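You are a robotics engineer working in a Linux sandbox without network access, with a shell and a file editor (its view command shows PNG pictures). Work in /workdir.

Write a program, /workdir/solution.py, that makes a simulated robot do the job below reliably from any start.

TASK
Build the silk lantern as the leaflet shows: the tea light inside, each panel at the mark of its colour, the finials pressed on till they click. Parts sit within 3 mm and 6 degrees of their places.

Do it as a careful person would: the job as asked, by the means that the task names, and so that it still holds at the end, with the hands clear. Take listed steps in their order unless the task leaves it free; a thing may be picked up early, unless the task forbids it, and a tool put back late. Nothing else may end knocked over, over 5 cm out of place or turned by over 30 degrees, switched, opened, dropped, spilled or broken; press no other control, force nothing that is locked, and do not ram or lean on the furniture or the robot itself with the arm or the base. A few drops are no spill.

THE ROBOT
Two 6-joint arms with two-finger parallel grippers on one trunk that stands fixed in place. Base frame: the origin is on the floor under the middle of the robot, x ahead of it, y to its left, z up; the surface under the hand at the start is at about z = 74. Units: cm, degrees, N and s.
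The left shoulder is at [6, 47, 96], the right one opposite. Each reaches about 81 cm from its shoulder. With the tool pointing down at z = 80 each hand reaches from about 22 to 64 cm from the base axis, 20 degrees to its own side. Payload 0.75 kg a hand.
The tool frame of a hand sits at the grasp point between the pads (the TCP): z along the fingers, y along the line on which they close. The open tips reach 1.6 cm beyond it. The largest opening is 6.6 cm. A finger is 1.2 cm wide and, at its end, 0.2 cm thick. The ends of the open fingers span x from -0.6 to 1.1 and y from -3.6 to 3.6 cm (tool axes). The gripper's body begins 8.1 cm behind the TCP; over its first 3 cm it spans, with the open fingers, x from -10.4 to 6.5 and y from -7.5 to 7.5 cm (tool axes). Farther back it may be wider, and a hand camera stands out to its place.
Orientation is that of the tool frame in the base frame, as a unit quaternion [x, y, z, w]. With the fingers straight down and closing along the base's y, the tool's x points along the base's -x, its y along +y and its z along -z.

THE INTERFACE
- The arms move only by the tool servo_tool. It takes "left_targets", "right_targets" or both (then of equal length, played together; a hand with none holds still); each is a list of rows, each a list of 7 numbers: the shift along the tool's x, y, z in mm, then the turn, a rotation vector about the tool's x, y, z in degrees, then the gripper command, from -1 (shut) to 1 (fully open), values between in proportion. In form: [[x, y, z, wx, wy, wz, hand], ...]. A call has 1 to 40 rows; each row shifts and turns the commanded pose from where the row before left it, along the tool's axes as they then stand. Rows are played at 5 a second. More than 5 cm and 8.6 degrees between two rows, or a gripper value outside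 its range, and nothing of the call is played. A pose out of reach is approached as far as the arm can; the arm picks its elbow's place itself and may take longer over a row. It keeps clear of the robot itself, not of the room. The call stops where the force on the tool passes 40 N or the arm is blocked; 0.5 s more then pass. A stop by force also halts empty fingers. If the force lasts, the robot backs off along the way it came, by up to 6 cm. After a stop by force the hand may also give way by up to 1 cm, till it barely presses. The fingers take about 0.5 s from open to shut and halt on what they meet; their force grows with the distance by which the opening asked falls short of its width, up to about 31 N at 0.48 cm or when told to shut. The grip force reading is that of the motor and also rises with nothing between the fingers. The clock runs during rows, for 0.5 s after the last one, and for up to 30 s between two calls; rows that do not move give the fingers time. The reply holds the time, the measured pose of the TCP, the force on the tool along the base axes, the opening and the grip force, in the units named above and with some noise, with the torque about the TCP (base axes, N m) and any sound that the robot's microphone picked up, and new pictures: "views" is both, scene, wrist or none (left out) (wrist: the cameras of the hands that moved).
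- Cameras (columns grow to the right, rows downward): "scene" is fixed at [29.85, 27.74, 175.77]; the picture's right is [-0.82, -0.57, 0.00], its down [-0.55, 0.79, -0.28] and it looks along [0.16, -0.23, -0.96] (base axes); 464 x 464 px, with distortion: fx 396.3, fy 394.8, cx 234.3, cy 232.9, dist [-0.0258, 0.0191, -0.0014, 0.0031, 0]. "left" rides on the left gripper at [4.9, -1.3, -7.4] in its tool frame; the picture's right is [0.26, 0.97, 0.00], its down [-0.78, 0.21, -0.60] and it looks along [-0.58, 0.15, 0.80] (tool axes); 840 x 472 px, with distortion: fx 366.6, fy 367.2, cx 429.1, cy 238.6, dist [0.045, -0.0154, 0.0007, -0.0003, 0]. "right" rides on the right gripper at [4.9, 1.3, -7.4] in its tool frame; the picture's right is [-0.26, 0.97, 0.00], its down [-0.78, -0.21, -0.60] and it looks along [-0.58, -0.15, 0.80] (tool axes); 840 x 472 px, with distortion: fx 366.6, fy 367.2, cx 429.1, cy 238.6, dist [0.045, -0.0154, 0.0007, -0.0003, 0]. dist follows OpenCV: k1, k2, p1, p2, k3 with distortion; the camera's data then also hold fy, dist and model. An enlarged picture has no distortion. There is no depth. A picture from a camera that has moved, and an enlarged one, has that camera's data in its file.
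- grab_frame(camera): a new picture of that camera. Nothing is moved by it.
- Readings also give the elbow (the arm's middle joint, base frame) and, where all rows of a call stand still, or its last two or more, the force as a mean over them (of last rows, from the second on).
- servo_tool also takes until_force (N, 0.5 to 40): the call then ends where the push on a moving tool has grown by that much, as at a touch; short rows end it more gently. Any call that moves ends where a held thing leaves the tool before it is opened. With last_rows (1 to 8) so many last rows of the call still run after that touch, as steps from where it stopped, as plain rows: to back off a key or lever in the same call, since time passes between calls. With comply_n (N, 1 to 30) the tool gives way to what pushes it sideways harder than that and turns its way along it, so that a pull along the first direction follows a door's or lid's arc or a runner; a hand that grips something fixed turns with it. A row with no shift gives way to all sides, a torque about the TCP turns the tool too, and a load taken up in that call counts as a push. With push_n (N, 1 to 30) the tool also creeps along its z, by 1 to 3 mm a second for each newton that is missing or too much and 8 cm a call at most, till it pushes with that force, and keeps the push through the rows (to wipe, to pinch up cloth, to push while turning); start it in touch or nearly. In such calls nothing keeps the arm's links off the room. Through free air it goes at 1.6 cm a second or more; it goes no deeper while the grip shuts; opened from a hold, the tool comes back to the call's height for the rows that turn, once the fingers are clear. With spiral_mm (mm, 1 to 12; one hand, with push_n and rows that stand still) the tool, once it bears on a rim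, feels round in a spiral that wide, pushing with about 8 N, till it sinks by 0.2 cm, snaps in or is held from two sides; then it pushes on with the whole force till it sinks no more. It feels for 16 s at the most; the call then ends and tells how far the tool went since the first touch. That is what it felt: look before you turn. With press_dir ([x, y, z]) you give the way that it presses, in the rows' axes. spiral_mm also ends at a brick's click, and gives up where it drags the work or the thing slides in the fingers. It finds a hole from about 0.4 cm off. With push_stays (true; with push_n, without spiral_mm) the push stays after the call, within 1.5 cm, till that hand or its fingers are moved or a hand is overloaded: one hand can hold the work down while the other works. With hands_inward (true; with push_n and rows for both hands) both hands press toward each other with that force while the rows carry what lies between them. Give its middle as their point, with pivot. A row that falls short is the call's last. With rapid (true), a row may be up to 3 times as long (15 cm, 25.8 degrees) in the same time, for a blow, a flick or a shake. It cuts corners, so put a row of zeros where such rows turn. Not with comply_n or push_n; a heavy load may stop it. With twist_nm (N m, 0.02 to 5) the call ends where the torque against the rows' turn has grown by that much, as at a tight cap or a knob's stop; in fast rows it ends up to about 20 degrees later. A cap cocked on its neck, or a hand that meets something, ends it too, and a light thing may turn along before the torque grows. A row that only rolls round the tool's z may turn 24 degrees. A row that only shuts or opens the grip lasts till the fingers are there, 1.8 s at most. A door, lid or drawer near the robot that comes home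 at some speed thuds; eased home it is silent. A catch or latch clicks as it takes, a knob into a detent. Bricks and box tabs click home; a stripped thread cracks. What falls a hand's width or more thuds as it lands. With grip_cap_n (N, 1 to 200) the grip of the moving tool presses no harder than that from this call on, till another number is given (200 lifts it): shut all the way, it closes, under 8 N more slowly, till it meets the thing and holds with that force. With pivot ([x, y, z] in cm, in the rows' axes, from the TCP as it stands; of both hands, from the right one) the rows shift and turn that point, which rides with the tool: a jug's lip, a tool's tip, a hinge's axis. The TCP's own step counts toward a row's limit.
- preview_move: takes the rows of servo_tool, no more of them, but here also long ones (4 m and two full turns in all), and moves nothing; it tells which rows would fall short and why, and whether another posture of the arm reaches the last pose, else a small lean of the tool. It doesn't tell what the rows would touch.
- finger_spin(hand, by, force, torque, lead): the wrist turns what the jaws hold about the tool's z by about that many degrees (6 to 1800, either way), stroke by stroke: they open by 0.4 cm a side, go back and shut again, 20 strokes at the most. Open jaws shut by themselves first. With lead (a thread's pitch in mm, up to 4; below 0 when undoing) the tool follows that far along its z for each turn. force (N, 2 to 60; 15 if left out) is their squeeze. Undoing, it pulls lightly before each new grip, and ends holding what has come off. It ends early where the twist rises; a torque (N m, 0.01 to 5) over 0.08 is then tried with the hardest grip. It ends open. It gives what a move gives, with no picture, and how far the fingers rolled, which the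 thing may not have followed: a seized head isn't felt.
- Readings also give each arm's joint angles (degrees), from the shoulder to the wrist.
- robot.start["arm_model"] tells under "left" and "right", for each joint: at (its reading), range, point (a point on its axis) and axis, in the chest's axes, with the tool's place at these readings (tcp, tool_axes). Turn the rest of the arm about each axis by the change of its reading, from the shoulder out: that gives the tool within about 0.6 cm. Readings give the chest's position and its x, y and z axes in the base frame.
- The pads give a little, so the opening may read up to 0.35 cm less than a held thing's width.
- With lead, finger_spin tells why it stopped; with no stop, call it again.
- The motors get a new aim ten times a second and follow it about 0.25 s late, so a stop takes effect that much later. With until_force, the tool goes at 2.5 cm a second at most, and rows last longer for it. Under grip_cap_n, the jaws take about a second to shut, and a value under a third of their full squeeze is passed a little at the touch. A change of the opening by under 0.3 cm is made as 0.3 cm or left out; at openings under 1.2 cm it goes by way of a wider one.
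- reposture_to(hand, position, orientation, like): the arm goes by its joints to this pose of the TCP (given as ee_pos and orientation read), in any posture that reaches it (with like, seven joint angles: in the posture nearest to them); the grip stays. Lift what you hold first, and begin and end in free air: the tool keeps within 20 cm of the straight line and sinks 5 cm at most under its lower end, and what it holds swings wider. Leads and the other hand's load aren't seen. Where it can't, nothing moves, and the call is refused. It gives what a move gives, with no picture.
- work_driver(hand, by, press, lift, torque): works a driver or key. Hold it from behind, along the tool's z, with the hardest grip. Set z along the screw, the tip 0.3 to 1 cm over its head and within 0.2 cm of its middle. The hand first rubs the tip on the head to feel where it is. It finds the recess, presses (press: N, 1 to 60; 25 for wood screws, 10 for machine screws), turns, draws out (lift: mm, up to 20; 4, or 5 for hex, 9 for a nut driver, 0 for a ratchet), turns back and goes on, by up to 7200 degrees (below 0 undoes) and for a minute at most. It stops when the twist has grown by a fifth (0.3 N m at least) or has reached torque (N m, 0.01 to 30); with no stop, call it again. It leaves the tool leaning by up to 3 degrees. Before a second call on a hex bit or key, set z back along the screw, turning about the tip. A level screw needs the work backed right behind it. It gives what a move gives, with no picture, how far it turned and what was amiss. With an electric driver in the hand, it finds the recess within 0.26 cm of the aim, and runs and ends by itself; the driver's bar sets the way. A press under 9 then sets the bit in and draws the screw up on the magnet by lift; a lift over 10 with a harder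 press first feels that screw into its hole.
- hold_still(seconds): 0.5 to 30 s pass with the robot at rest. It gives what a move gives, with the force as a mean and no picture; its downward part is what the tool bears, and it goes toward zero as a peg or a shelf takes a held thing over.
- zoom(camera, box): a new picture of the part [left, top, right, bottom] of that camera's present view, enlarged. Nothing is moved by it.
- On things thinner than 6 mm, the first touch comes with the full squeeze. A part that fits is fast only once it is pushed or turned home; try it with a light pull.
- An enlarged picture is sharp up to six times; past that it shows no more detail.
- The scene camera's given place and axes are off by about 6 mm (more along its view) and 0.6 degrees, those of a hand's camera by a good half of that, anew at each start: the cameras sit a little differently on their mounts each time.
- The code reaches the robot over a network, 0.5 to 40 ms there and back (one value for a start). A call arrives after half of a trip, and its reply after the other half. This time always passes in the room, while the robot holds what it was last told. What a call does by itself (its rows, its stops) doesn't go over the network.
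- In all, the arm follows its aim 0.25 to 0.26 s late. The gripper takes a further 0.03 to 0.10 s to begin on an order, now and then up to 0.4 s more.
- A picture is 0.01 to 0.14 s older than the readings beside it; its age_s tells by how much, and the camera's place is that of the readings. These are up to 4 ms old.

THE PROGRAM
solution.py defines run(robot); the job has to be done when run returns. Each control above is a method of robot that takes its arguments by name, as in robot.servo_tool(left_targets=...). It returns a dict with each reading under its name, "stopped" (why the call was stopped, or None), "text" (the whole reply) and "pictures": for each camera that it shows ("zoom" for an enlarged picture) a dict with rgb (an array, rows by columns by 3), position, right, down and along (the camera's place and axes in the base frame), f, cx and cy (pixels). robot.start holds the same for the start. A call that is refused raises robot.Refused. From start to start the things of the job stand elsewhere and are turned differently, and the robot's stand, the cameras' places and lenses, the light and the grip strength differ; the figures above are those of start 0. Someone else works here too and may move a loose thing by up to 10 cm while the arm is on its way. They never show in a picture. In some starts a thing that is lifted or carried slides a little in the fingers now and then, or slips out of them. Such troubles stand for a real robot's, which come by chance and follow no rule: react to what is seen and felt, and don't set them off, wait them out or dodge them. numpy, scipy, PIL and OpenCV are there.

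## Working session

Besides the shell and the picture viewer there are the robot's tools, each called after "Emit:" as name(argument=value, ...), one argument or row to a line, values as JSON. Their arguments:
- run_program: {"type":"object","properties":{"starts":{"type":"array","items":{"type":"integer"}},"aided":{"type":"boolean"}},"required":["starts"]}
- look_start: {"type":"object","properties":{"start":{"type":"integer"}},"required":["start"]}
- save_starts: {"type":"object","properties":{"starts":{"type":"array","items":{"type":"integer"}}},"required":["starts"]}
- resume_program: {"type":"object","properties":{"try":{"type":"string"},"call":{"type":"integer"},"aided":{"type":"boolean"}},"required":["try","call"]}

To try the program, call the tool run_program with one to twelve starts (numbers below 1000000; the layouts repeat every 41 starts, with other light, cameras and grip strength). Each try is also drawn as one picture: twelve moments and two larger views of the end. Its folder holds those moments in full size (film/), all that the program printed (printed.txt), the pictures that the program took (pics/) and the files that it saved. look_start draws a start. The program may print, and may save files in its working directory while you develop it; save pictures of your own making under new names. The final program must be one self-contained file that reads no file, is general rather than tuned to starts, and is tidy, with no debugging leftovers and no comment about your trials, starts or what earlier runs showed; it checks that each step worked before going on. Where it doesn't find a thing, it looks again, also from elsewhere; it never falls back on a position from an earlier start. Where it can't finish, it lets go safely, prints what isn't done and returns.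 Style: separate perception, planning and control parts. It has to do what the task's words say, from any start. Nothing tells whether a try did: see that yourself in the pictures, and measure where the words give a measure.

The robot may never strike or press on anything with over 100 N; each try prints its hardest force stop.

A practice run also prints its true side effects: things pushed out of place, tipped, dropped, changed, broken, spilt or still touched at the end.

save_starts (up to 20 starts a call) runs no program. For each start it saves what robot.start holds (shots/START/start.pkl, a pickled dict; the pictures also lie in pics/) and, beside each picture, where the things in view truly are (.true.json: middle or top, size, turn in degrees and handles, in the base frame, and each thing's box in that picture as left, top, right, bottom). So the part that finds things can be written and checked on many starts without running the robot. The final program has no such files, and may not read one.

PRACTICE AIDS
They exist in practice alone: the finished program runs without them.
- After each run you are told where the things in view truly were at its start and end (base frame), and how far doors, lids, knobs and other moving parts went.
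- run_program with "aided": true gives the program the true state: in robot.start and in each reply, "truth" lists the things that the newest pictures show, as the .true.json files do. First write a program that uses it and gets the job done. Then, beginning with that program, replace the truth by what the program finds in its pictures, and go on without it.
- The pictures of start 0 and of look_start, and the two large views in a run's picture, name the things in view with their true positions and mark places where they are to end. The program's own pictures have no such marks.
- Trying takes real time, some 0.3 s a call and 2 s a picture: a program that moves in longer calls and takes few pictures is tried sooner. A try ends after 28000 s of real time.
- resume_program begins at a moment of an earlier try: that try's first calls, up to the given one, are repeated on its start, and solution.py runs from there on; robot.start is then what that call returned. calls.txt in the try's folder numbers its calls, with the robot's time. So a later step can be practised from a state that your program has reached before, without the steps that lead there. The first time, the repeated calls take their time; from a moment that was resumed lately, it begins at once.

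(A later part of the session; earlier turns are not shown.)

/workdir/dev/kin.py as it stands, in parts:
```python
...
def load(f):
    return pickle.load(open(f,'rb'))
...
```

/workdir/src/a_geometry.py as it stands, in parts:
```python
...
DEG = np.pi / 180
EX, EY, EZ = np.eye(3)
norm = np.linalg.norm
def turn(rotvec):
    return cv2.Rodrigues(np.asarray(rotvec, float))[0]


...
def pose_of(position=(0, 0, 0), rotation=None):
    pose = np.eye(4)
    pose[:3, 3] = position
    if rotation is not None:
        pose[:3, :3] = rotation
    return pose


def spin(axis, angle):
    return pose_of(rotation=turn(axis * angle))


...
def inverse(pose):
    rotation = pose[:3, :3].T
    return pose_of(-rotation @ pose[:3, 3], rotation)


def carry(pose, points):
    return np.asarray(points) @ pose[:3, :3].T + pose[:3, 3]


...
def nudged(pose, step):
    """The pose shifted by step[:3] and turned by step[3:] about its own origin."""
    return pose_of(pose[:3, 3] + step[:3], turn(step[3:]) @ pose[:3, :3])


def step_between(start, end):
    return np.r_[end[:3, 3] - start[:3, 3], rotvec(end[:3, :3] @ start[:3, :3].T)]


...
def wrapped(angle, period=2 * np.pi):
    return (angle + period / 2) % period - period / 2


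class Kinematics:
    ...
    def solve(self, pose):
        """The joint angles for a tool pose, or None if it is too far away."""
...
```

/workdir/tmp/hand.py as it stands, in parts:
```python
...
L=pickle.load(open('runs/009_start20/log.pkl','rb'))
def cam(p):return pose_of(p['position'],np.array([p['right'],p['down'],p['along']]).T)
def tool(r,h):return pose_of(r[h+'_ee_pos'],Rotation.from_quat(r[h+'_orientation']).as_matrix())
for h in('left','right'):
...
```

View /workdir/tmp/a.png

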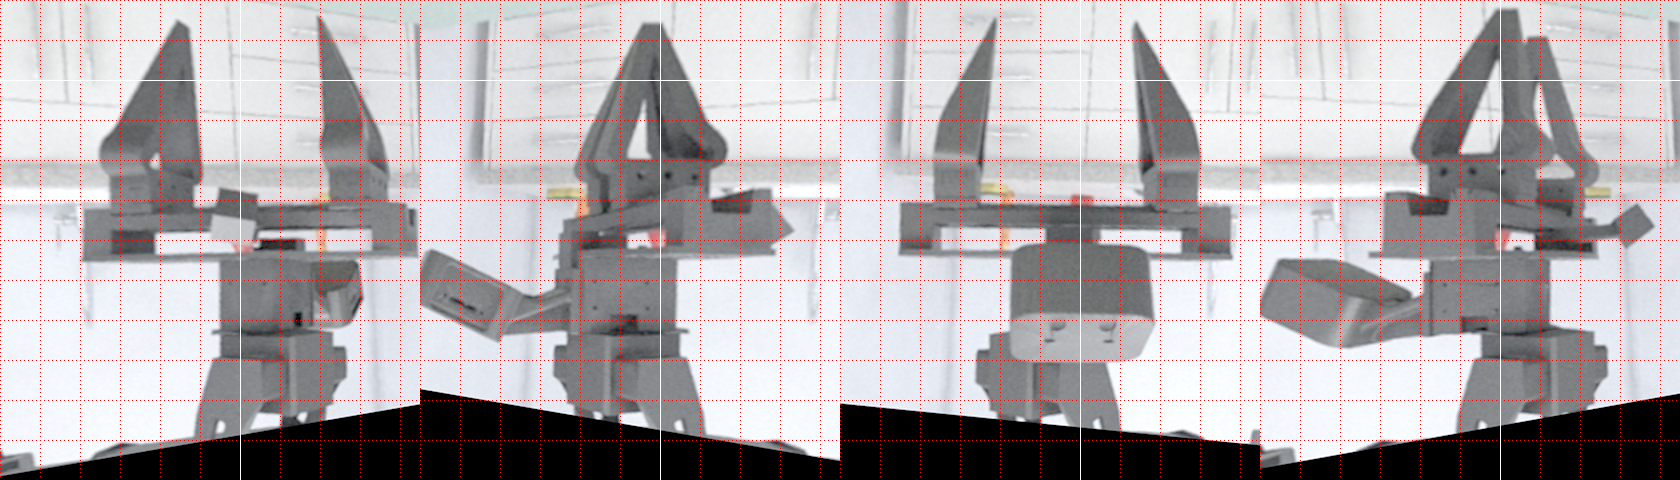

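```bash
cd /workdir; cat > src/b_shapes.py <<'E'


# =============================================================================
# Shapes
# =============================================================================

TABLE = 74.0
PLATE_TOP, SEAT, ROD_TOP, ROD_SPOT = 1.8, 1.4, 12.65, 5.0
POST_HEIGHT, PANEL_HEIGHT, PANEL_HALF = 9.5, 9.0, 4.25
FRAME_THICK, BOARD_THICK = 0.8, 0.8
COLOURS = ("yellow", "red", "black", "blue")

# Directions in log RGB in which a material stands out from what is around it.
BRIGHT = np.ones(3) / 3
STANDS_OUT = {"gold": np.array([.5, .3, -.8]), "yellow": np.array([.3, .5, -.8]),
              "red": np.array([.8, -.6, -.2]), "blue": np.array([-.7, -.1, .8]),
              "black": -BRIGHT}
ANY = np.zeros(3)


def square(half, x=0., y=0., half_y=None):
    return np.array([[1, -1], [1, 1], [-1, 1], [-1, -1]]) * [half, half_y or half] + [x, y]


class Shape:
    """A thing's edges, coloured spots and solid boxes, in its own frame.

    Each edge sample knows the two faces that meet there, which tell from where it is seen,
    and may know on which side of it the colour is stronger in the direction of its key.
    """

    SPACING = 0.2
    FIELDS = ("point", "tangent", "face1", "face2", "side", "key", "crease", "length", "line")

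    def __init__(self):
        self.rows, self.boxes, self.spots = [], [], []

    def edge(self, start, end, face1, face2, key=ANY, side=None, crease=True, line=None):
        start, end = np.array(start, float), np.array(end, float)
        length = norm(end - start)
        count = int(np.ceil(length / self.SPACING))
        side = -(face1 + face2) if side is None else side
        line = len(self.rows) if line is None else line
        for part in (np.arange(count) + .5) / count:
            self.rows.append((start + part * (end - start), (end - start) / length, face1, face2,
                              side, key, crease, length / count, line))

    def prism(self, outline, bottom, top, frame=np.eye(4), key=ANY, crease=True, foot=True):
        """Edges of an upright prism; its outline runs anticlockwise, a hole's clockwise."""
        corners, up = carry(frame, np.c_[outline, np.zeros(len(outline))]), frame[:3, 2]
        walls = np.cross(np.roll(corners, -1, axis=0) - corners, up)
        walls /= norm(walls, axis=1, keepdims=True)
        for i, (a, b) in enumerate(zip(corners, np.roll(corners, -1, axis=0))):
            self.edge(a + top * up, b + top * up, up, walls[i], key, crease=crease)
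            if foot:
                self.edge(a + bottom * up, b + bottom * up, -up, walls[i], key, crease=crease)
            if np.cross(walls[i - 1], walls[i]) @ up > 0:
                self.edge(a + bottom * up, a + top * up, walls[i - 1], walls[i], key,
                          crease=crease)

    def decal(self, corners, face, key):
        """A flat outline, anticlockwise about its face, with the key stronger inside."""
        for a, b in zip(corners, np.roll(corners, -1, axis=0)):
            self.edge(a, b, face, face, key, side=np.cross(face, b - a))

    def ring(self, centre, radius, face, key=ANY):
        angles = np.linspace(0, 2 * np.pi, 12 + int(20 * radius), endpoint=False)
        across = turn(EX * np.pi) if face[2] < 0 else np.eye(3)
        corners = centre + radius * 1.005 * np.c_[np.cos(angles), np.sin(angles), 0 * angles] @ across
        first = len(self.rows)
        for i, (a, b) in enumerate(zip(corners, np.roll(corners, -1, axis=0))):
            self.edge(a, b, face, face, key, np.cross(face, b - a), line=first + 4 * i // len(angles))

    def lathe(self, profile, x=0., y=0., key=ANY, creases=(), sides=48):
        """A turned body; the profile lists (radius, height) from the bottom up."""
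        profile, first = np.array(profile, float), len(self.rows)
        slopes = np.diff(profile, axis=0)
        slopes /= norm(slopes, axis=1, keepdims=True)

        def at(i, angle):
            return [x + profile[i, 0] * np.cos(angle), y + profile[i, 0] * np.sin(angle), profile[i, 1]]

        def face(i, angle):
            return np.array([slopes[i, 1] * np.cos(angle), slopes[i, 1] * np.sin(angle), -slopes[i, 0]])

        half = np.pi / sides
        for angle in np.arange(sides) * 2 * half:
            for i in range(len(slopes)):
                if slopes[i, 1] > 0:
                    self.edge(at(i, angle), at(i + 1, angle), face(i, angle - half),
                              face(i, angle + half), key, crease=False)
                if i:
                    self.edge(at(i, angle), at(i, angle + 2 * half), face(i - 1, angle + half),
                              face(i, angle + half), key, crease=i in creases,
                              line=first + 4 * i + int(angle / np.pi * 2))

    def box(self, centre, half, frame=np.eye(4)):
        self.boxes.append((carry(frame, centre), np.abs(frame[:3, :3] @ half)))

    def paint(self, material, points, face=ANY):
        self.spots += [(point, face, material) for point in np.array(points, float)]

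    def finish(self):
        for name, column in zip(self.FIELDS, zip(*self.rows)):
            setattr(self, name, np.array(column))
        self.boxes = np.array(self.boxes).reshape(-1, 2, 3)
        low, high = self.point.min(axis=0), self.point.max(axis=0)
        self.middle, self.radius = (low + high) / 2, norm(high - low) / 2
        return self


QUARTERS = [spin(EZ, k * np.pi / 2) for k in range(4)]


def at_height(outline, z):
    return np.c_[outline, np.full(len(outline), z)]


def base_shape():
    shape = Shape()
    shape.prism(square(7.4), 0, PLATE_TOP)
    shape.box((0, 0, PLATE_TOP / 2), (7.4, 7.4, PLATE_TOP / 2))
    shape.ring(EZ * PLATE_TOP, 2.05, EZ)
    for quarter in QUARTERS:
        mark = PLATE_TOP + .03
        shape.decal(carry(quarter, at_height(square(.85, 6.45, 0, 2.15), mark)), EZ, BRIGHT)
        shape.decal(carry(quarter, at_height(square(.7, 6.45, 0, 2.0), mark)), EZ, -BRIGHT)
        shape.decal(carry(quarter, at_height(square(1.18, ROD_SPOT, ROD_SPOT), PLATE_TOP)), EZ, ANY)
        x, y, _ = carry(quarter, (ROD_SPOT, ROD_SPOT, 0))
        shape.lathe([(.3, PLATE_TOP), (.3, ROD_TOP - .1), (.2, ROD_TOP), (0, ROD_TOP)], x, y,
                    creases=(2,), sides=20)
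        shape.box((x, y, ROD_TOP / 2), (.26, .26, ROD_TOP / 2))
        shape.paint("brown", carry(quarter, at_height(
            [(3, 0), (2.5, 2.5), (6.7, 3), (6.7, -3), (6.8, 6.8), (0.8, 0.8)], PLATE_TOP)))
        shape.paint("not brown", carry(quarter, [(6.45, 0, mark), (6.45, 1.2, mark), (6.45, -1.2, mark)]))
    return shape.finish()


def post_shape():
    shape, half, groove, core = Shape(), 1.1, .21, .7
    side = at_height([(half, -half), (half, -groove), (core, -groove), (core, groove), (half, groove)], 0)
    outline = np.vstack([carry(quarter, side) for quarter in QUARTERS])[:, :2]
    shape.prism(outline, 0, POST_HEIGHT)
    shape.box((0, 0, POST_HEIGHT / 2), (core, core, POST_HEIGHT / 2))
    for z, face in ((POST_HEIGHT, EZ), (0, -EZ)):
        shape.ring(EZ * z, .37, face, -BRIGHT)
        shape.paint("shade", [(0, 0, z)] * 3, face)
        shape.paint("wood", at_height(square(.7), z), face)
    for quarter in QUARTERS:
        wing, face = (half - groove) / 2, quarter[:3, 0]
        shape.box((half - wing, half - wing, POST_HEIGHT / 2), (wing, wing, POST_HEIGHT / 2), quarter)
        for z in (2, 5, 8):
            shape.paint("wood", carry(quarter, [(half, .65, z), (half, -.65, z)]), face)
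            shape.paint("shade", carry(quarter, [(half - .1, 0, z)]), face)
    return shape.finish()


def panel_shape(colour):
    shape, middle, border = Shape(), PANEL_HEIGHT / 2, .8
    upright = spin(EX, np.pi / 2)
    shape.prism(square(PANEL_HALF, 0, middle, middle), -.15, .15, upright, STANDS_OUT[colour], False)
    for frame in (upright, spin(EZ, np.pi) @ upright):
        window = at_height(square(PANEL_HALF - border, 0, middle, middle - border), .15)
        shape.decal(carry(frame, window), frame[:3, 2], -STANDS_OUT[colour])
    shape.box((0, 0, middle), (PANEL_HALF, .15, middle))
    rim, top = PANEL_HALF - border / 2, PANEL_HEIGHT - border / 2
    shape.paint(colour, [(x, 0, top) for x in np.linspace(-rim, rim, 7)])
    shape.paint(colour, [(x, 0, z) for x in (-rim, rim) for z in (2, 4.5, 7)])
    return shape.finish()


def frame_shape():
    shape = Shape()
    shape.prism(square(6.6), 0, FRAME_THICK)
    shape.prism(square(3.6)[::-1], 0, FRAME_THICK)
    for quarter in QUARTERS:
        shape.ring(carry(quarter, (ROD_SPOT, ROD_SPOT, FRAME_THICK)), .38, EZ)
        shape.box((5.1, 0, FRAME_THICK / 2), (1.5, 6.6, FRAME_THICK / 2), quarter)
        shape.paint("brown", carry(quarter, at_height(
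            [(4.2, 0), (6, 0), (4.2, 3), (6, 3), (4.2, -3), (6, -3), (6, 6)], FRAME_THICK)))
        shape.paint("not brown", carry(quarter, at_height([(2.2, 0), (2, 2)], FRAME_THICK)))
    return shape.finish()


def finial_shape():
    shape = Shape()
    shape.lathe([(0, 0), (.9, 0), (.9, 1.4), (.76, 1.8), (.4, 2.1), (0, 2.1)], key=STANDS_OUT["gold"])
    shape.box((0, 0, 1.0), (.7, .7, 1.0))
    shape.paint("gold", [(0, 0, .5), (0, 0, 1), (0, 0, 1.6), *at_height(square(.4), 1)])
    return shape.finish()


def light_shape():
    shape = Shape()
    shape.lathe([(0, 0), (1.9, 0), (1.9, 1.9), (0, 1.9)], creases=(1, 2))
    shape.box((0, 0, .95), (1.5, 1.5, .95))
    shape.box((0, 0, 2.8), (.3, .3, 1.0))
    shape.paint("white", [*at_height(square(.9), 1.9), *at_height(square(1.1), .8)])
    shape.paint("flame", [(0, 0, 2.7), (0, 0, 3.1)])
    return shape.finish()


def board_shape(half_x, half_y):
    shape = Shape()
    shape.prism(square(half_x, half_y=half_y), 0, BOARD_THICK, foot=False)
    shape.box((0, 0, BOARD_THICK / 2), (half_x, half_y, BOARD_THICK / 2))
    for margin, material in ((-.9, "wood"), (1.5, "not wood")):
        corners = square(half_x + margin, half_y=half_y + margin)
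        for part in (0, .25, .5, .75):
            shape.paint(material, at_height(corners + part * (np.roll(corners, 1, 0) - corners), BOARD_THICK))
    return shape.finish()


class Hand:
    """The gripper in its tool frame."""

    TIP = 1.6
    # A finger from its tip to its knuckle: z, the least and the greatest x, its thickness.
    SECTIONS = np.array([(1.55, -.3, .68, .08), (-4.1, -2.33, 1.88, 2.45)])
    KNUCKLE = np.array([(-4.1, -2.33, 1.9, 2.45), (-4.7, -2.6, 2.6, 2.45), (-5.3, -2.8, 2.85, 2.45),
                        (-6.2, -3.1, 2.6, 2.45)])

    @staticmethod
    def corners(sections, gap, side):
        return np.array([(x, side * (gap / 2 + y), z) for z, low, high, thick in sections
                         for x in (low, high) for y in (0, thick)])

    @classmethod
    def outline(cls, gap):
        """The edges of the fingers that stand against the background in the hand's camera."""
        shape = Shape()
        for side in (1, -1):
            far, _, near, outer, far_end, _, _, outer_end = cls.corners(cls.SECTIONS, gap, side)
            for a, b, into in ((outer, outer + .7 * (outer_end - outer), -EX), (far, near, -EZ),
                               (far, far + .7 * (far_end - far), EY * side)):
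                shape.edge(a, b, EX - EZ, EX - EZ, -BRIGHT, side=into)
        return shape.finish()
E
cat > src/c_perception.py <<'E'


# =============================================================================
# Perception
# =============================================================================

class View:
    """One picture of a hand camera. Points are given in the camera's frame."""

    BINS = 8

    def __init__(self, picture):
        self.rgb = picture["rgb"]
        self.height, self.width = self.rgb.shape[:2]
        self.focal = np.array([picture["f"], picture.get("fy", picture["f"])])
        self.centre = np.array([picture["cx"], picture["cy"]]) - .5
        self.dist = np.array(picture.get("dist", np.zeros(5)), float)
        self.linear = ((np.arange(256, dtype=np.float32) / 255) ** 2.2)[self.rgb]
        self.log = np.log(cv2.GaussianBlur(self.rgb.astype(np.float32), (0, 0), 1.) + 12)
        self.hidden = np.zeros((self.height, self.width), np.uint8)
        self.cache = {}

    def project(self, points):
        k1, k2, p1, p2, _ = self.dist
        depth = np.maximum(points[..., 2], .3)
        x, y = points[..., 0] / depth, points[..., 1] / depth
        r2 = np.minimum(x * x + y * y, 2.)
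        gain = 1 + r2 * (k1 + r2 * k2)
        bent = np.stack([x * gain + 2 * p1 * x * y + p2 * (r2 + 2 * x * x),
                         y * gain + p1 * (r2 + 2 * y * y) + 2 * p2 * x * y], axis=-1)
        return bent * self.focal + self.centre

    def jacobian(self, points, origin):
        """Pixels per step of the body that carries the points, shape (n, 2, 6)."""
        shifts = (self.project(points[:, None] + 1e-3 * np.eye(3)) - self.project(points)[:, None]) / 1e-3
        shifts = shifts.transpose(0, 2, 1)
        return np.concatenate([shifts, np.cross((points - origin)[:, None], shifts)], axis=2)

    def cover(self, points):
        hull = cv2.convexHull(np.clip(self.project(points), -5000, 5000).astype(np.int32))
        cv2.fillConvexPoly(self.hidden, hull, 1)
        cv2.polylines(self.hidden, [hull], True, 1, 9)

    def read(self, image, pixels):
        columns = np.clip(pixels[..., 0] + .5, 0, self.width - 1).astype(int)
        rows = np.clip(pixels[..., 1] + .5, 0, self.height - 1).astype(int)
        return image[rows, columns]

    def shows(self, pixels):
        inside = np.all((pixels > 3) & (pixels < [self.width - 4, self.height - 4]), axis=-1)
        return inside & (self.read(self.hidden, pixels) == 0)

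    def edge_distances(self):
        """For each of several directions, the distance to the nearest edge across it."""
        if "edges" not in self.cache:
            dx, dy = (cv2.Sobel(self.log, cv2.CV_32F, *order, scale=1000 / 8) for order in ((1, 0), (0, 1)))
            edges = (cv2.Canny(dx.astype(np.int16), dy.astype(np.int16), 14, 30, L2gradient=True) > 0)
            edges &= self.hidden == 0
            doubled = np.arctan2(2 * (dx * dy)[edges].sum(1), (dx * dx - dy * dy)[edges].sum(1))
            maps = np.ones((self.BINS, self.height, self.width), np.uint8)
            for k in range(self.BINS):
                maps[k][edges] = np.abs(wrapped(doubled / 2 - k * np.pi / self.BINS, np.pi)) > 22 * DEG
            self.cache["edges"] = np.array([cv2.distanceTransform(m, cv2.DIST_L2, 3) for m in maps])
        return self.cache["edges"]

    def find_edges(self, pixels, normals, keys, reach):
        """The offset of the best edge near each pixel along its normal, and its contrast."""
        offsets = np.arange(-np.ceil(reach) - 3, np.ceil(reach) + 3.1, .5)
        tangents = normals[:, ::-1] * [1, -1]
        line = pixels[:, None] + offsets[:, None] * normals[:, None]
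        profile = np.mean([cv2.remap(self.linear, (line + along * tangents[:, None]).astype(np.float32),
                                     None, cv2.INTER_LINEAR, borderMode=cv2.BORDER_REPLICATE)
                           for along in (-1.5, -.5, .5, 1.5)], axis=0)
        slope = gaussian_filter1d(profile, 1.5, axis=1, order=1)
        level = gaussian_filter1d(profile, 3., axis=1) + .012
        relative, keyed = slope / level, np.any(keys, axis=1)[:, None]
        contrast = np.where(keyed, np.einsum("nkc,nc->nk", relative, keys), norm(relative, axis=2) / 3 ** .5)
        peaks = (contrast >= np.roll(contrast, 1, axis=1)) & (contrast >= np.roll(contrast, -1, axis=1))
        merit = np.sqrt(np.maximum(contrast, 0)) * np.exp(-(offsets / reach) ** 2)
        merit *= peaks & (np.abs(offsets) <= reach + .5)
        best, rows = np.clip(merit.argmax(axis=1), 4, len(offsets) - 5), np.arange(len(pixels))
        # Blur acts on linear light, so that is where the edge's exact place is taken from.
        direction = np.where(keyed, keys, relative[rows, best]) / level[rows, best]
        rise = np.einsum("nkc,nc->nk", slope, direction)
        near = best[:, None] + np.arange(-2, 3)
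        top = near[rows, rise[rows[:, None], near].argmax(axis=1)]
        before, peak, after = rise[rows, top - 1], rise[rows, top], rise[rows, top + 1]
        fraction = np.clip(.5 * (before - after) / np.minimum(before - 2 * peak + after, -1e-9), -1, 1)
        return offsets[top] + .5 * fraction, np.where(merit.max(axis=1) > 0, contrast[rows, best], 0)


def blocked(eye, points, boxes, shrink):
    """Which points lie behind one of the boxes, seen from the eye."""
    rays = points - eye
    rays = np.where(np.abs(rays) < 1e-9, 1e-9, rays)[:, None]
    half = boxes[:, 1] - shrink
    first, second = (boxes[:, 0] - half - eye) / rays, (boxes[:, 0] + half - eye) / rays
    enter, leave = np.minimum(first, second).max(axis=2), np.maximum(first, second).min(axis=2)
    return np.any((enter < leave) & (enter < 1) & (leave > 0), axis=1)


Fit = namedtuple("Fit", "pose information pull seen matched")


class Fitter:
    """Fits one shape to one view. Poses are in the camera's frame."""

    def __init__(self, view, shape, others=()):
        self.view, self.shape, self.others = view, shape, others

    def in_sight(self, pose, points):
        """Which of the shape's points nothing hides."""
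        seen = carry(pose, points)
        clear = self.view.shows(self.view.project(seen)) & (seen[:, 2] > 1.5)
        bodies = [(self.shape, pose, .04)] + [(shape, place, -.04) for shape, place in self.others]
        for shape, place, shrink in bodies:
            if len(shape.boxes) and clear.any():
                back = inverse(place)
                clear[clear] = ~blocked(back[:3, 3], carry(back, seen[clear]), shape.boxes, shrink)
        return clear

    def samples(self, pose):
        """The edge samples to be seen, their keys, and the pixels of edge each stands for."""
        shape = self.shape
        sight = inverse(pose)[:3, 3] - shape.point
        front1, front2 = np.sum(sight * shape.face1, axis=1) > 0, np.sum(sight * shape.face2, axis=1) > 0
        index = np.flatnonzero((front1 != front2) | (front1 & shape.crease))
        index = index[self.in_sight(pose, shape.point[index])]
        ends = [self.view.project(carry(pose, shape.point[index] + sign * shape.length[index, None]
                                        * shape.tangent[index] / 2)) for sign in (1, -1)]
        lengths = norm(ends[0] - ends[1], axis=1)
        strides = np.floor(np.cumsum(np.minimum(lengths, 3)) / 3)
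        keep = np.diff(strides, prepend=0) > 0
        index, lengths = index[keep], np.maximum(lengths[keep], 3)
        flat = np.all(shape.face1[index] == shape.face2[index], axis=1)
        keyed = flat | (front1 != front2)[index]
        return index, shape.key[index] * keyed[:, None], lengths

    def traces(self, pose, index):
        """Pixels, edge normals (towards the keyed side) and Jacobians of some samples."""
        points = carry(pose, self.shape.point[index])
        jacobian = self.view.jacobian(points, pose[:3, 3])
        tangents, sides = (np.einsum("nij,nj->ni", jacobian[:, :, :3], vectors[index] @ pose[:3, :3].T)
                           for vectors in (self.shape.tangent, self.shape.side))
        normals = tangents[:, ::-1] * [1, -1] / (norm(tangents, axis=1, keepdims=True) + 1e-9)
        normals *= np.where(np.sum(normals * sides, axis=1) < 0, -1, 1)[:, None]
        return self.view.project(points), normals, jacobian

    def search(self, prior, spread, rng):
        """A few poses within the prior's spread at which the outline lies on edges."""
        index, _, lengths = self.samples(prior)
        if len(index) < 6:
            return []
        index = index[np.searchsorted(np.cumsum(lengths), (np.arange(130) + .5) / 130 * lengths.sum())]
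        _, _, jacobian = self.traces(prior, index)
        root = np.linalg.cholesky(spread + 1e-10 * np.eye(6))
        pixels_per_sigma, axes = np.linalg.svd((jacobian @ root).reshape(-1, 6) / len(index) ** .5,
                                               full_matrices=False)[1:]
        if pixels_per_sigma[0] < 1.2:
            return [prior]
        root = root @ axes.T
        cloud = rng.normal(size=(int(np.clip(400 * pixels_per_sigma[0], 1200, 6000)), 6)) * 1.3
        blur = max(2., .45 * pixels_per_sigma[0])
        while True:
            scores = self.chamfer(prior, index, cloud @ root.T, blur) - .004 * np.sum(cloud ** 2, axis=1)
            cloud = cloud[np.argsort(-scores)]
            leaders = cloud[distinct(cloud[:400] * pixels_per_sigma, blur, 40)]
            if blur < 1.6:
                break
            blur *= .62
            jitter = np.minimum(blur / (pixels_per_sigma + 1e-9), .6)
            parents = leaders[(rng.random(1000) ** 2 * len(leaders)).astype(int)]
            cloud = np.vstack([leaders, parents + rng.normal(size=parents.shape) * jitter * .7])
        leaders = leaders[distinct(leaders * pixels_per_sigma, 3., 3)]
        return [prior] + [nudged(prior, root @ leader) for leader in leaders]

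    def chamfer(self, pose, index, steps, blur):
        """How well the samples lie on edges of their direction after each of the steps."""
        view, normals = self.view, self.traces(pose, index)[1]
        bins = np.round(np.arctan2(normals[:, 1], normals[:, 0]) / np.pi * view.BINS).astype(int) % view.BINS
        turns = Rotation.from_rotvec(steps[:, 3:]).as_matrix() @ pose[:3, :3]
        points = self.shape.point[index] @ turns.transpose(0, 2, 1) + (pose[:3, 3] + steps[:, :3])[:, None]
        pixels = view.project(points.astype(np.float32))
        columns = np.clip(pixels[..., 0] + .5, 0, view.width - 1).astype(int)
        rows = np.clip(pixels[..., 1] + .5, 0, view.height - 1).astype(int)
        closeness = 1 / (1 + (view.edge_distances()[bins, rows, columns] / blur) ** 2)
        return np.where(view.shows(pixels), closeness, .3).mean(axis=1)

    def refine(self, pose, prior, spread):
        """Pulls the shape onto the nearest edges; the result is a likelihood about the prior."""
        stiffness = np.linalg.inv(spread + 1e-10 * np.eye(6))
        for stage, reach in enumerate((3.5, 2.5, 2., 1.5)):
            if stage in (0, 2):
                index, keys, lengths = self.samples(pose)
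                if len(index) < 6:
                    return None
            pixels, normals, jacobian = self.traces(pose, index)
            offsets, contrast = self.view.find_edges(pixels, normals, keys, reach)
            rows = np.einsum("ni,nij->nj", normals, jacobian)
            trust = contrast ** 2 / (contrast ** 2 + .012 ** 2)
            away, step = step_between(prior, pose), np.zeros(6)
            for tolerance in (reach, .6 * reach, .45 * reach):
                weights = trust / (1 + ((offsets - rows @ step) / tolerance) ** 2) ** 2
                # The samples of one line share their bias, so a long line counts for little more.
                shared = np.bincount(self.shape.line[index], weights)[self.shape.line[index]]
                weights /= .4 ** 2 + shared * .2 ** 2
                information = (rows.T * weights) @ rows
                pull = (rows.T * weights) @ offsets
                step = np.linalg.solve(information + stiffness, pull - stiffness @ away)
            pose = nudged(pose, step)
        hits = trust * np.exp(-.5 * ((offsets - rows @ step) / .8) ** 2)
        self.debug = pixels, hits, offsets - rows @ step, index, contrast
        return Fit(pose, information, pull + information @ away, lengths.sum(), hits @ lengths / lengths.sum())

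    def locate(self, prior, spread, rng):
        """The best fit within the prior's spread, or None if too little would be in sight."""
        stiffness = np.linalg.inv(spread + 1e-10 * np.eye(6))

        def merit(fit):
            away = step_between(prior, fit.pose)
            return fit.matched - .004 * away @ stiffness @ away

        fits = [self.refine(pose, prior, spread) for pose in self.search(prior, spread, rng)]
        return max(filter(None, fits), key=merit, default=None)


def distinct(points, spacing, most):
    """Indices of the first points that keep the spacing from those before them."""
    free, chosen = np.ones(len(points), bool), []
    while free.any() and len(chosen) < most:
        chosen.append(free.argmax())
        free &= norm(points - points[chosen[-1]], axis=1) > spacing
    return chosen
E
cat > dev/dv.py <<'E'
import sys,pickle,json,time,os
for f in sorted(os.listdir('/workdir/src')):
    if f.endswith('.py') and f[0] in os.environ.get('PARTS','abcdefgh'): exec(compile(open('/workdir/src/'+f).read(),'/workdir/src/'+f,'exec'))
np.set_printoptions(precision=3,suppress=True,linewidth=220)
def pic(p): return p if 'rgb' in p else {**p,'rgb':np.ascontiguousarray(cv2.imdecode(p['png'],1)[:,:,::-1])}
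def campose(p):
    u,_,v=np.linalg.svd(np.array([p['right'],p['down'],p['along']]).T);return pose_of(p['position'],u@v)
def toolpose(r,h):return pose_of(r[h+'_ee_pos'],Rotation.from_quat(r[h+'_orientation']).as_matrix())
def loadlog(run):return pickle.load(open(f'/workdir/runs/{run}/log.pkl','rb'))
def loadstart(s):return pickle.load(open(f'/workdir/shots/{s}/start.pkl','rb'))
def truth(s):
    T={}
    for c in('scene','left','right'):
        for t in json.load(open(f'/workdir/shots/{s%41}/pics/000_{c}.true.json'))['things']:T[(t['name'],tuple(t['centre']))]=t
    return list(T.values())
def dots(im,px,hits,z=1):
    for p,h in zip(px,hits):cv2.circle(im,tuple(np.round(((p+.5)*z-.5)*16).astype(int).tolist()),14,(0,255,0) if h>.4 else (0,0,255),-1,cv2.LINE_AA,4)
def sheet(ims,cols,out,scale=1):
    ims=list(ims);ims+=[ims[0]*0]*(-len(ims)%cols);im=np.vstack([np.hstack(ims[i:i+cols]) for i in range(0,len(ims),cols)])
    cv2.imwrite(out,im if scale==1 else cv2.resize(im,None,fx=scale,fy=scale,interpolation=cv2.INTER_AREA))
def label(im,s,y=16):cv2.putText(im,s,(4,y),0,.55,(0,0,0),3);cv2.putText(im,s,(4,y),0,.55,(255,255,0),1)
E
cat > tmp/t1.py <<'E'
exec(open('dev/dv.py').read())
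rng=np.random.default_rng(0);ims=[];D={'left':[],'right':[]};t=time.time();G=[]
for s in range(41):
    d=loadstart(s)
    for h in('left','right'):
        p=d['pictures'][h];v=View(p);M=inverse(toolpose(d,h))@campose(p);prior=inverse(M)
        f=Fitter(v,Hand.outline(d[h+'_finger_gap']));fit=f.locate(prior,np.diag(np.r_[[.3]*3,[.4*DEG]*3]**2),rng)
        st=step_between(np.eye(4),M@fit.pose);D[h].append(np.r_[st[:3],st[3:]/DEG,fit.matched]);G.append(M[:3,3])
        if s<3:
            f.refine(fit.pose,prior,np.eye(6));im=v.rgb[:,:,::-1].copy();dots(im,*f.debug[:2]);ims.append(im)
            for sd in(1,-1):
                for S in(Hand.SECTIONS,Hand.KNUCKLE):v.cover(carry(fit.pose,Hand.corners(S,d[h+'_finger_gap'],sd)))
            cv2.drawContours(im,cv2.findContours(v.hidden,0,1)[0],-1,(255,0,255))
print(time.time()-t,np.std(G[::2],0))
for h in D:print(h,np.mean(D[h],0),np.std(D[h],0),np.sort(np.array(D[h])[:,6]))
sheet(ims,2,'tmp/a.png')
E
python3 tmp/t1.py
```

```text
21.846784114837646 [0.049 0.045 0.021]
left [ 0.188 -0.002  0.027  0.019  0.285  0.148  0.632] [0.293 0.234 0.344 0.234 0.128 0.228 0.024] [0.583 0.588 0.596 0.597 0.597 0.6   0.602 0.605 0.612 0.615 0.615 0.616 0.621 0.624 0.624 0.626 0.626 0.628 0.63  0.632 0.633 0.636 0.637 0.64  0.642 0.644 0.644 0.644 0.646 0.647 0.648 0.652 0.652 0.656 0.657 0.657
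 0.657 0.661 0.665 0.669 0.683]
right [ 0.15   0.027  0.09  -0.004  0.278 -0.124  0.626] [0.242 0.237 0.312 0.222 0.214 0.306 0.033] [0.478 0.589 0.595 0.598 0.598 0.601 0.603 0.606 0.607 0.611 0.613 0.614 0.615 0.618 0.618 0.619 0.619 0.621 0.622 0.627 0.63  0.632 0.634 0.634 0.636 0.637 0.638 0.639 0.639 0.64  0.641 0.642 0.647 0.647 0.647 0.652
 0.653 0.659 0.668 0.674 0.707]
```

View /workdir/tmp/a.png

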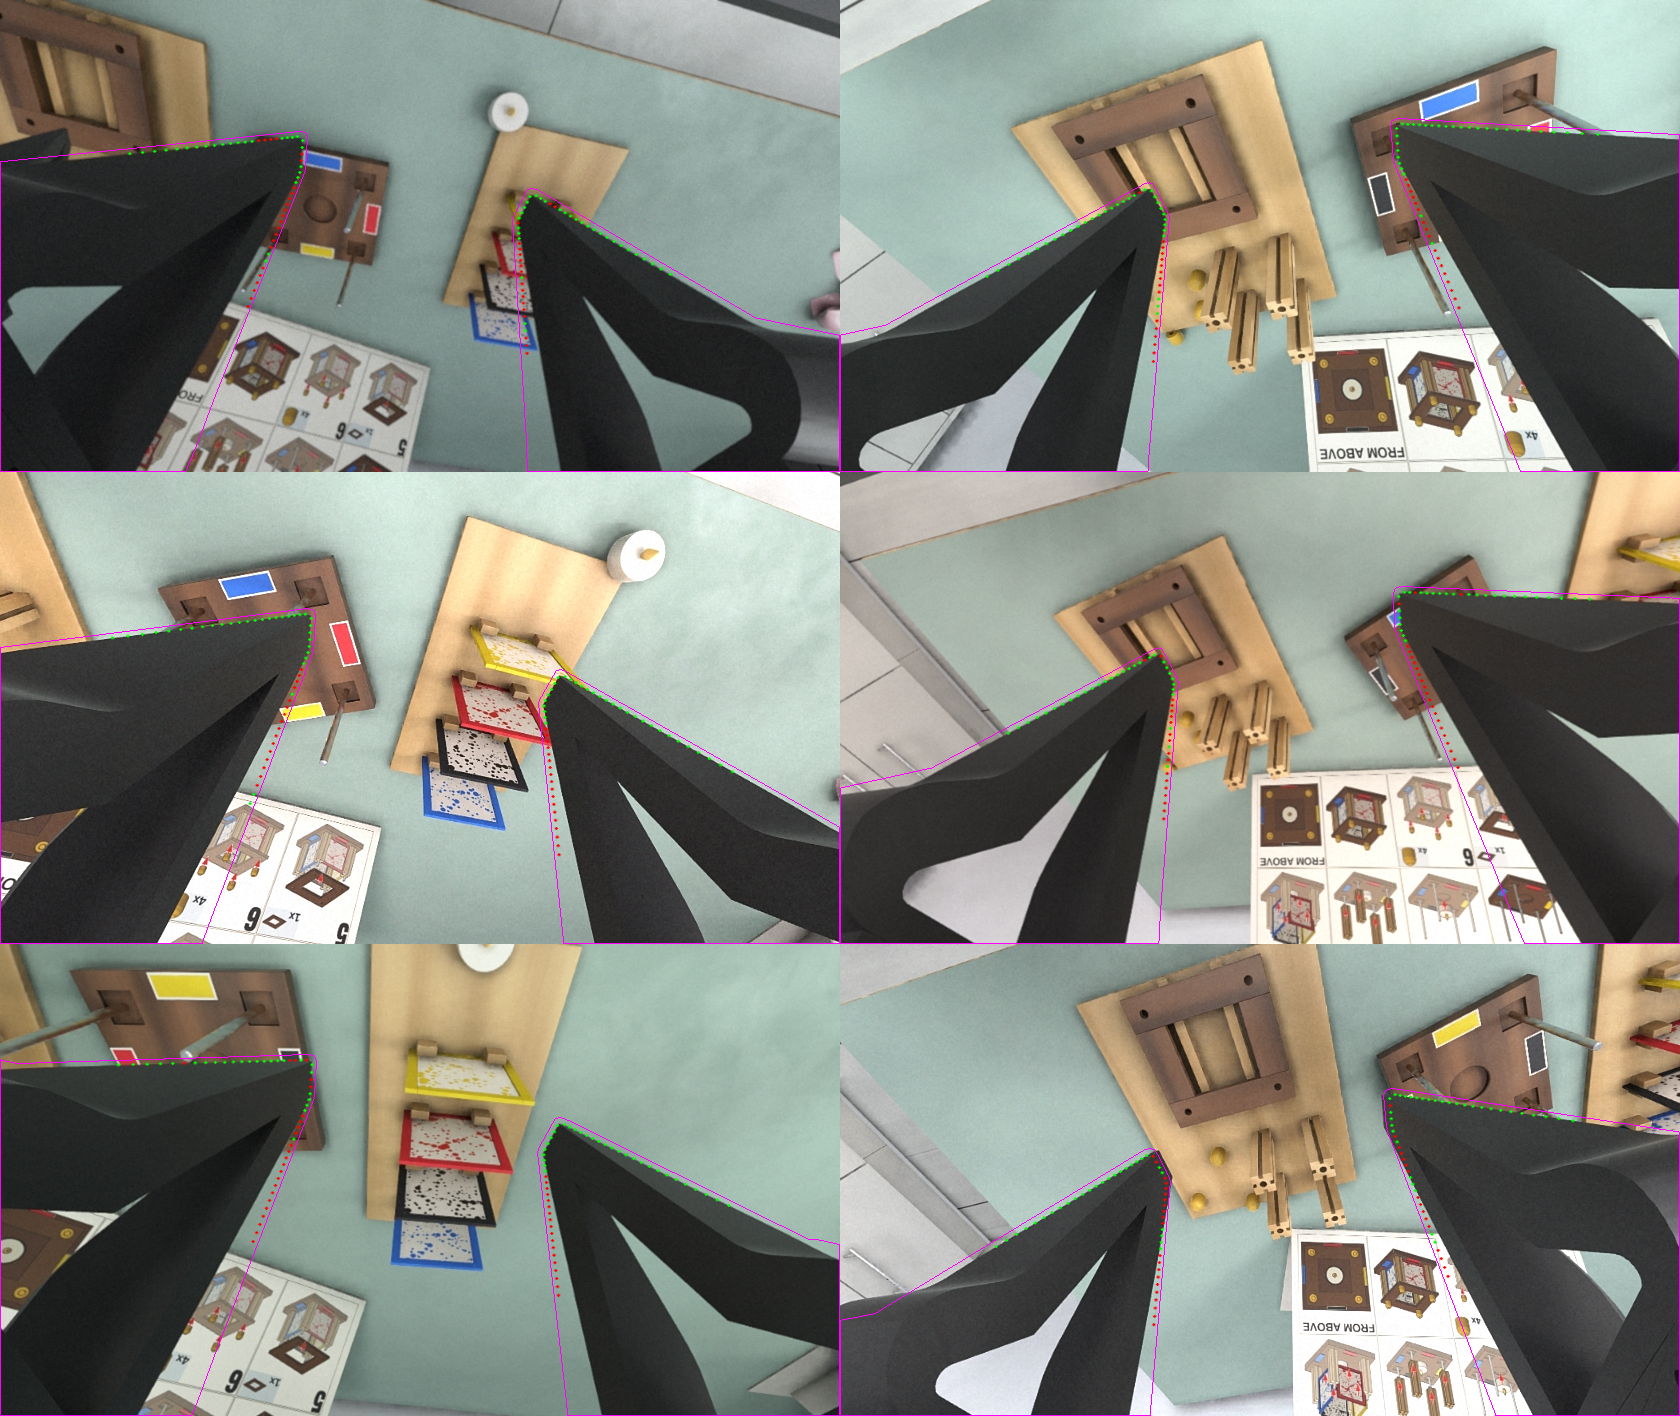

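```bash
cd /workdir; ls; ls src dev tmp | head -120; wc -l src/*.py dev/*.py; cat src/a_geometry.py
```

```text
dev
pics
runs
shots
solution.py
src
start0
tmp
dev:
dv.py
kin.py
met.py
plot.py
rec.py
xlib.py

src:
a_geometry.py
b_shapes.py
c_perception.py

tmp:
a.png
an1.py
an10.py
an11.py
an12.py
an13.py
an2.py
an3.py
an4.py
an5.py
an6.py
an7.py
an8.py
an9.py
b.png
exp1.py
exp2.py
exp3.py
exp4.py
exp5.py
exp6.py
fing.py
fit6.pkl
hand.py
mont.py
ortho.py
sheet.py
sheet0.png
sheet1.png
sheet2.png
sheet3.png
t1.py
tr.py
tr2.py
  148 src/a_geometry.py
  237 src/b_shapes.py
  233 src/c_perception.py
   21 dev/dv.py
   32 dev/kin.py
  218 dev/met.py
   13 dev/plot.py
   16 dev/rec.py
   68 dev/xlib.py
  986 total
"""Builds the silk lantern: tea light, four posts, four panels, top frame, four finials.

The parts of the program:
  geometry    poses and the kinematics of the arms
  shapes      models of the parts and of the hand
  perception  fits the models to the hand cameras' pictures; a Kalman filter holds
              the poses of all things together with the errors of the arms' readings
  planning    grasps, resting places and paths that are in reach and clear
  control     moves the arms and makes up for the friction of their joints
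  task        the steps of the leaflet, each one checked before the next

Lengths are in cm and angles in radians. A pose is a 4 x 4 matrix.
"""
import itertools
from collections import namedtuple

import cv2
import numpy as np
from scipy.ndimage import gaussian_filter1d
from scipy.spatial.transform import Rotation

# =============================================================================
# Geometry
# =============================================================================

DEG = np.pi / 180
EX, EY, EZ = np.eye(3)
norm = np.linalg.norm


def turn(rotvec):
    return cv2.Rodrigues(np.asarray(rotvec, float))[0]


def rotvec(rotation):
    return Rotation.from_matrix(rotation).as_rotvec()


def pose_of(position=(0, 0, 0), rotation=None):
    pose = np.eye(4)
    pose[:3, 3] = position
    if rotation is not None:
        pose[:3, :3] = rotation
    return pose


def spin(axis, angle):
    return pose_of(rotation=turn(axis * angle))


def flat_pose(x, y, z, yaw):
    return pose_of((x, y, z), turn(EZ * yaw))


def inverse(pose):
    rotation = pose[:3, :3].T
    return pose_of(-rotation @ pose[:3, 3], rotation)


def carry(pose, points):
    return np.asarray(points) @ pose[:3, :3].T + pose[:3, 3]


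def shifted(pose, shift):
    return pose_of(pose[:3, 3] + shift, pose[:3, :3])


def nudged(pose, step):
    """The pose shifted by step[:3] and turned by step[3:] about its own origin."""
    return pose_of(pose[:3, 3] + step[:3], turn(step[3:]) @ pose[:3, :3])


def step_between(start, end):
    return np.r_[end[:3, 3] - start[:3, 3], rotvec(end[:3, :3] @ start[:3, :3].T)]


def lever(offset):
    """Maps a step at one point of a body to the step at the point `offset` further on."""
    x, y, z = offset
    matrix = np.eye(6)
    matrix[:3, 3:] = [[0, z, -y], [-z, 0, x], [y, -x, 0]]
    return matrix


def both_axes(rotation):
    return np.kron(np.eye(2), rotation)


def yaw_of(pose):
    return np.arctan2(pose[1, 0], pose[0, 0])


def tilt_of(pose):
    return np.arccos(np.clip(pose[2, 2], -1, 1))


def wrapped(angle, period=2 * np.pi):
    return (angle + period / 2) % period - period / 2


class Kinematics:
    """One arm: waist, shoulder, elbow, forearm roll, wrist pitch and wrist roll."""

    AXES = np.array([EZ, EY, EY, EZ, EY, EZ])
    LINKS = np.array([[0, 0, 0], [6, 0, 30], [0, 0, 30], [0, 0, 0], [0, 0, 20], [0, 0, 0.]])
    LOW = np.array([-170, -95, 24, -170, 12, -168]) * DEG
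    HIGH = np.array([170, 66, 160, 170, 122, 168]) * DEG

    def __init__(self, name):
        self.side = 1 if name == "left" else -1
        self.shoulder = np.array([6, 47 * self.side, 96.])

    def from_readings(self, degrees):
        signs = np.array([-self.side, 1, 1, -self.side, 1, -self.side])
        return np.delete(degrees, 2) * signs * DEG

    def chain(self, joints):
        """The tool's pose and its Jacobian."""
        rotation, point, axes, points = np.eye(3), self.shoulder, [], []
        for angle, axis, link in zip(joints, self.AXES, self.LINKS):
            axes.append(rotation @ axis)
            points.append(point)
            rotation = rotation @ turn(axis * angle)
            point = point + rotation @ link
        jacobian = np.c_[np.cross(axes, point - np.array(points)), axes].T
        return pose_of(point, rotation), jacobian

    def tool(self, joints):
        return self.chain(joints)[0]

    def solve(self, pose):
        """The joint angles for a tool pose, or None if it is too far away."""
        upper, fore = norm(self.LINKS[1]), norm(self.LINKS[2])
        kink = np.arctan2(self.LINKS[1, 0], self.LINKS[1, 2])
        wrist = pose[:3, 3] - self.LINKS[4, 2] * pose[:3, 2] - self.shoulder
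        cosine = (wrist @ wrist - upper ** 2 - fore ** 2) / (2 * upper * fore)
        if abs(cosine) > 1:
            return None
        waist, bend = np.arctan2(wrist[1], wrist[0]), np.arccos(cosine)
        lean = (np.arctan2(norm(wrist[:2]), wrist[2])
                - np.arctan2(fore * np.sin(bend), upper + fore * cosine))
        m = (turn(EZ * waist) @ turn(EY * (lean + bend))).T @ pose[:3, :3]
        return np.array([waist, lean - kink, bend + kink, np.arctan2(m[1, 2], m[0, 2]),
                         np.arccos(np.clip(m[2, 2], -1, 1)), np.arctan2(m[2, 1], -m[2, 0])])

    def margin(self, joints):
        """How far the joints are inside their working range."""
        return min(np.min(joints - self.LOW), np.min(self.HIGH - joints))
```

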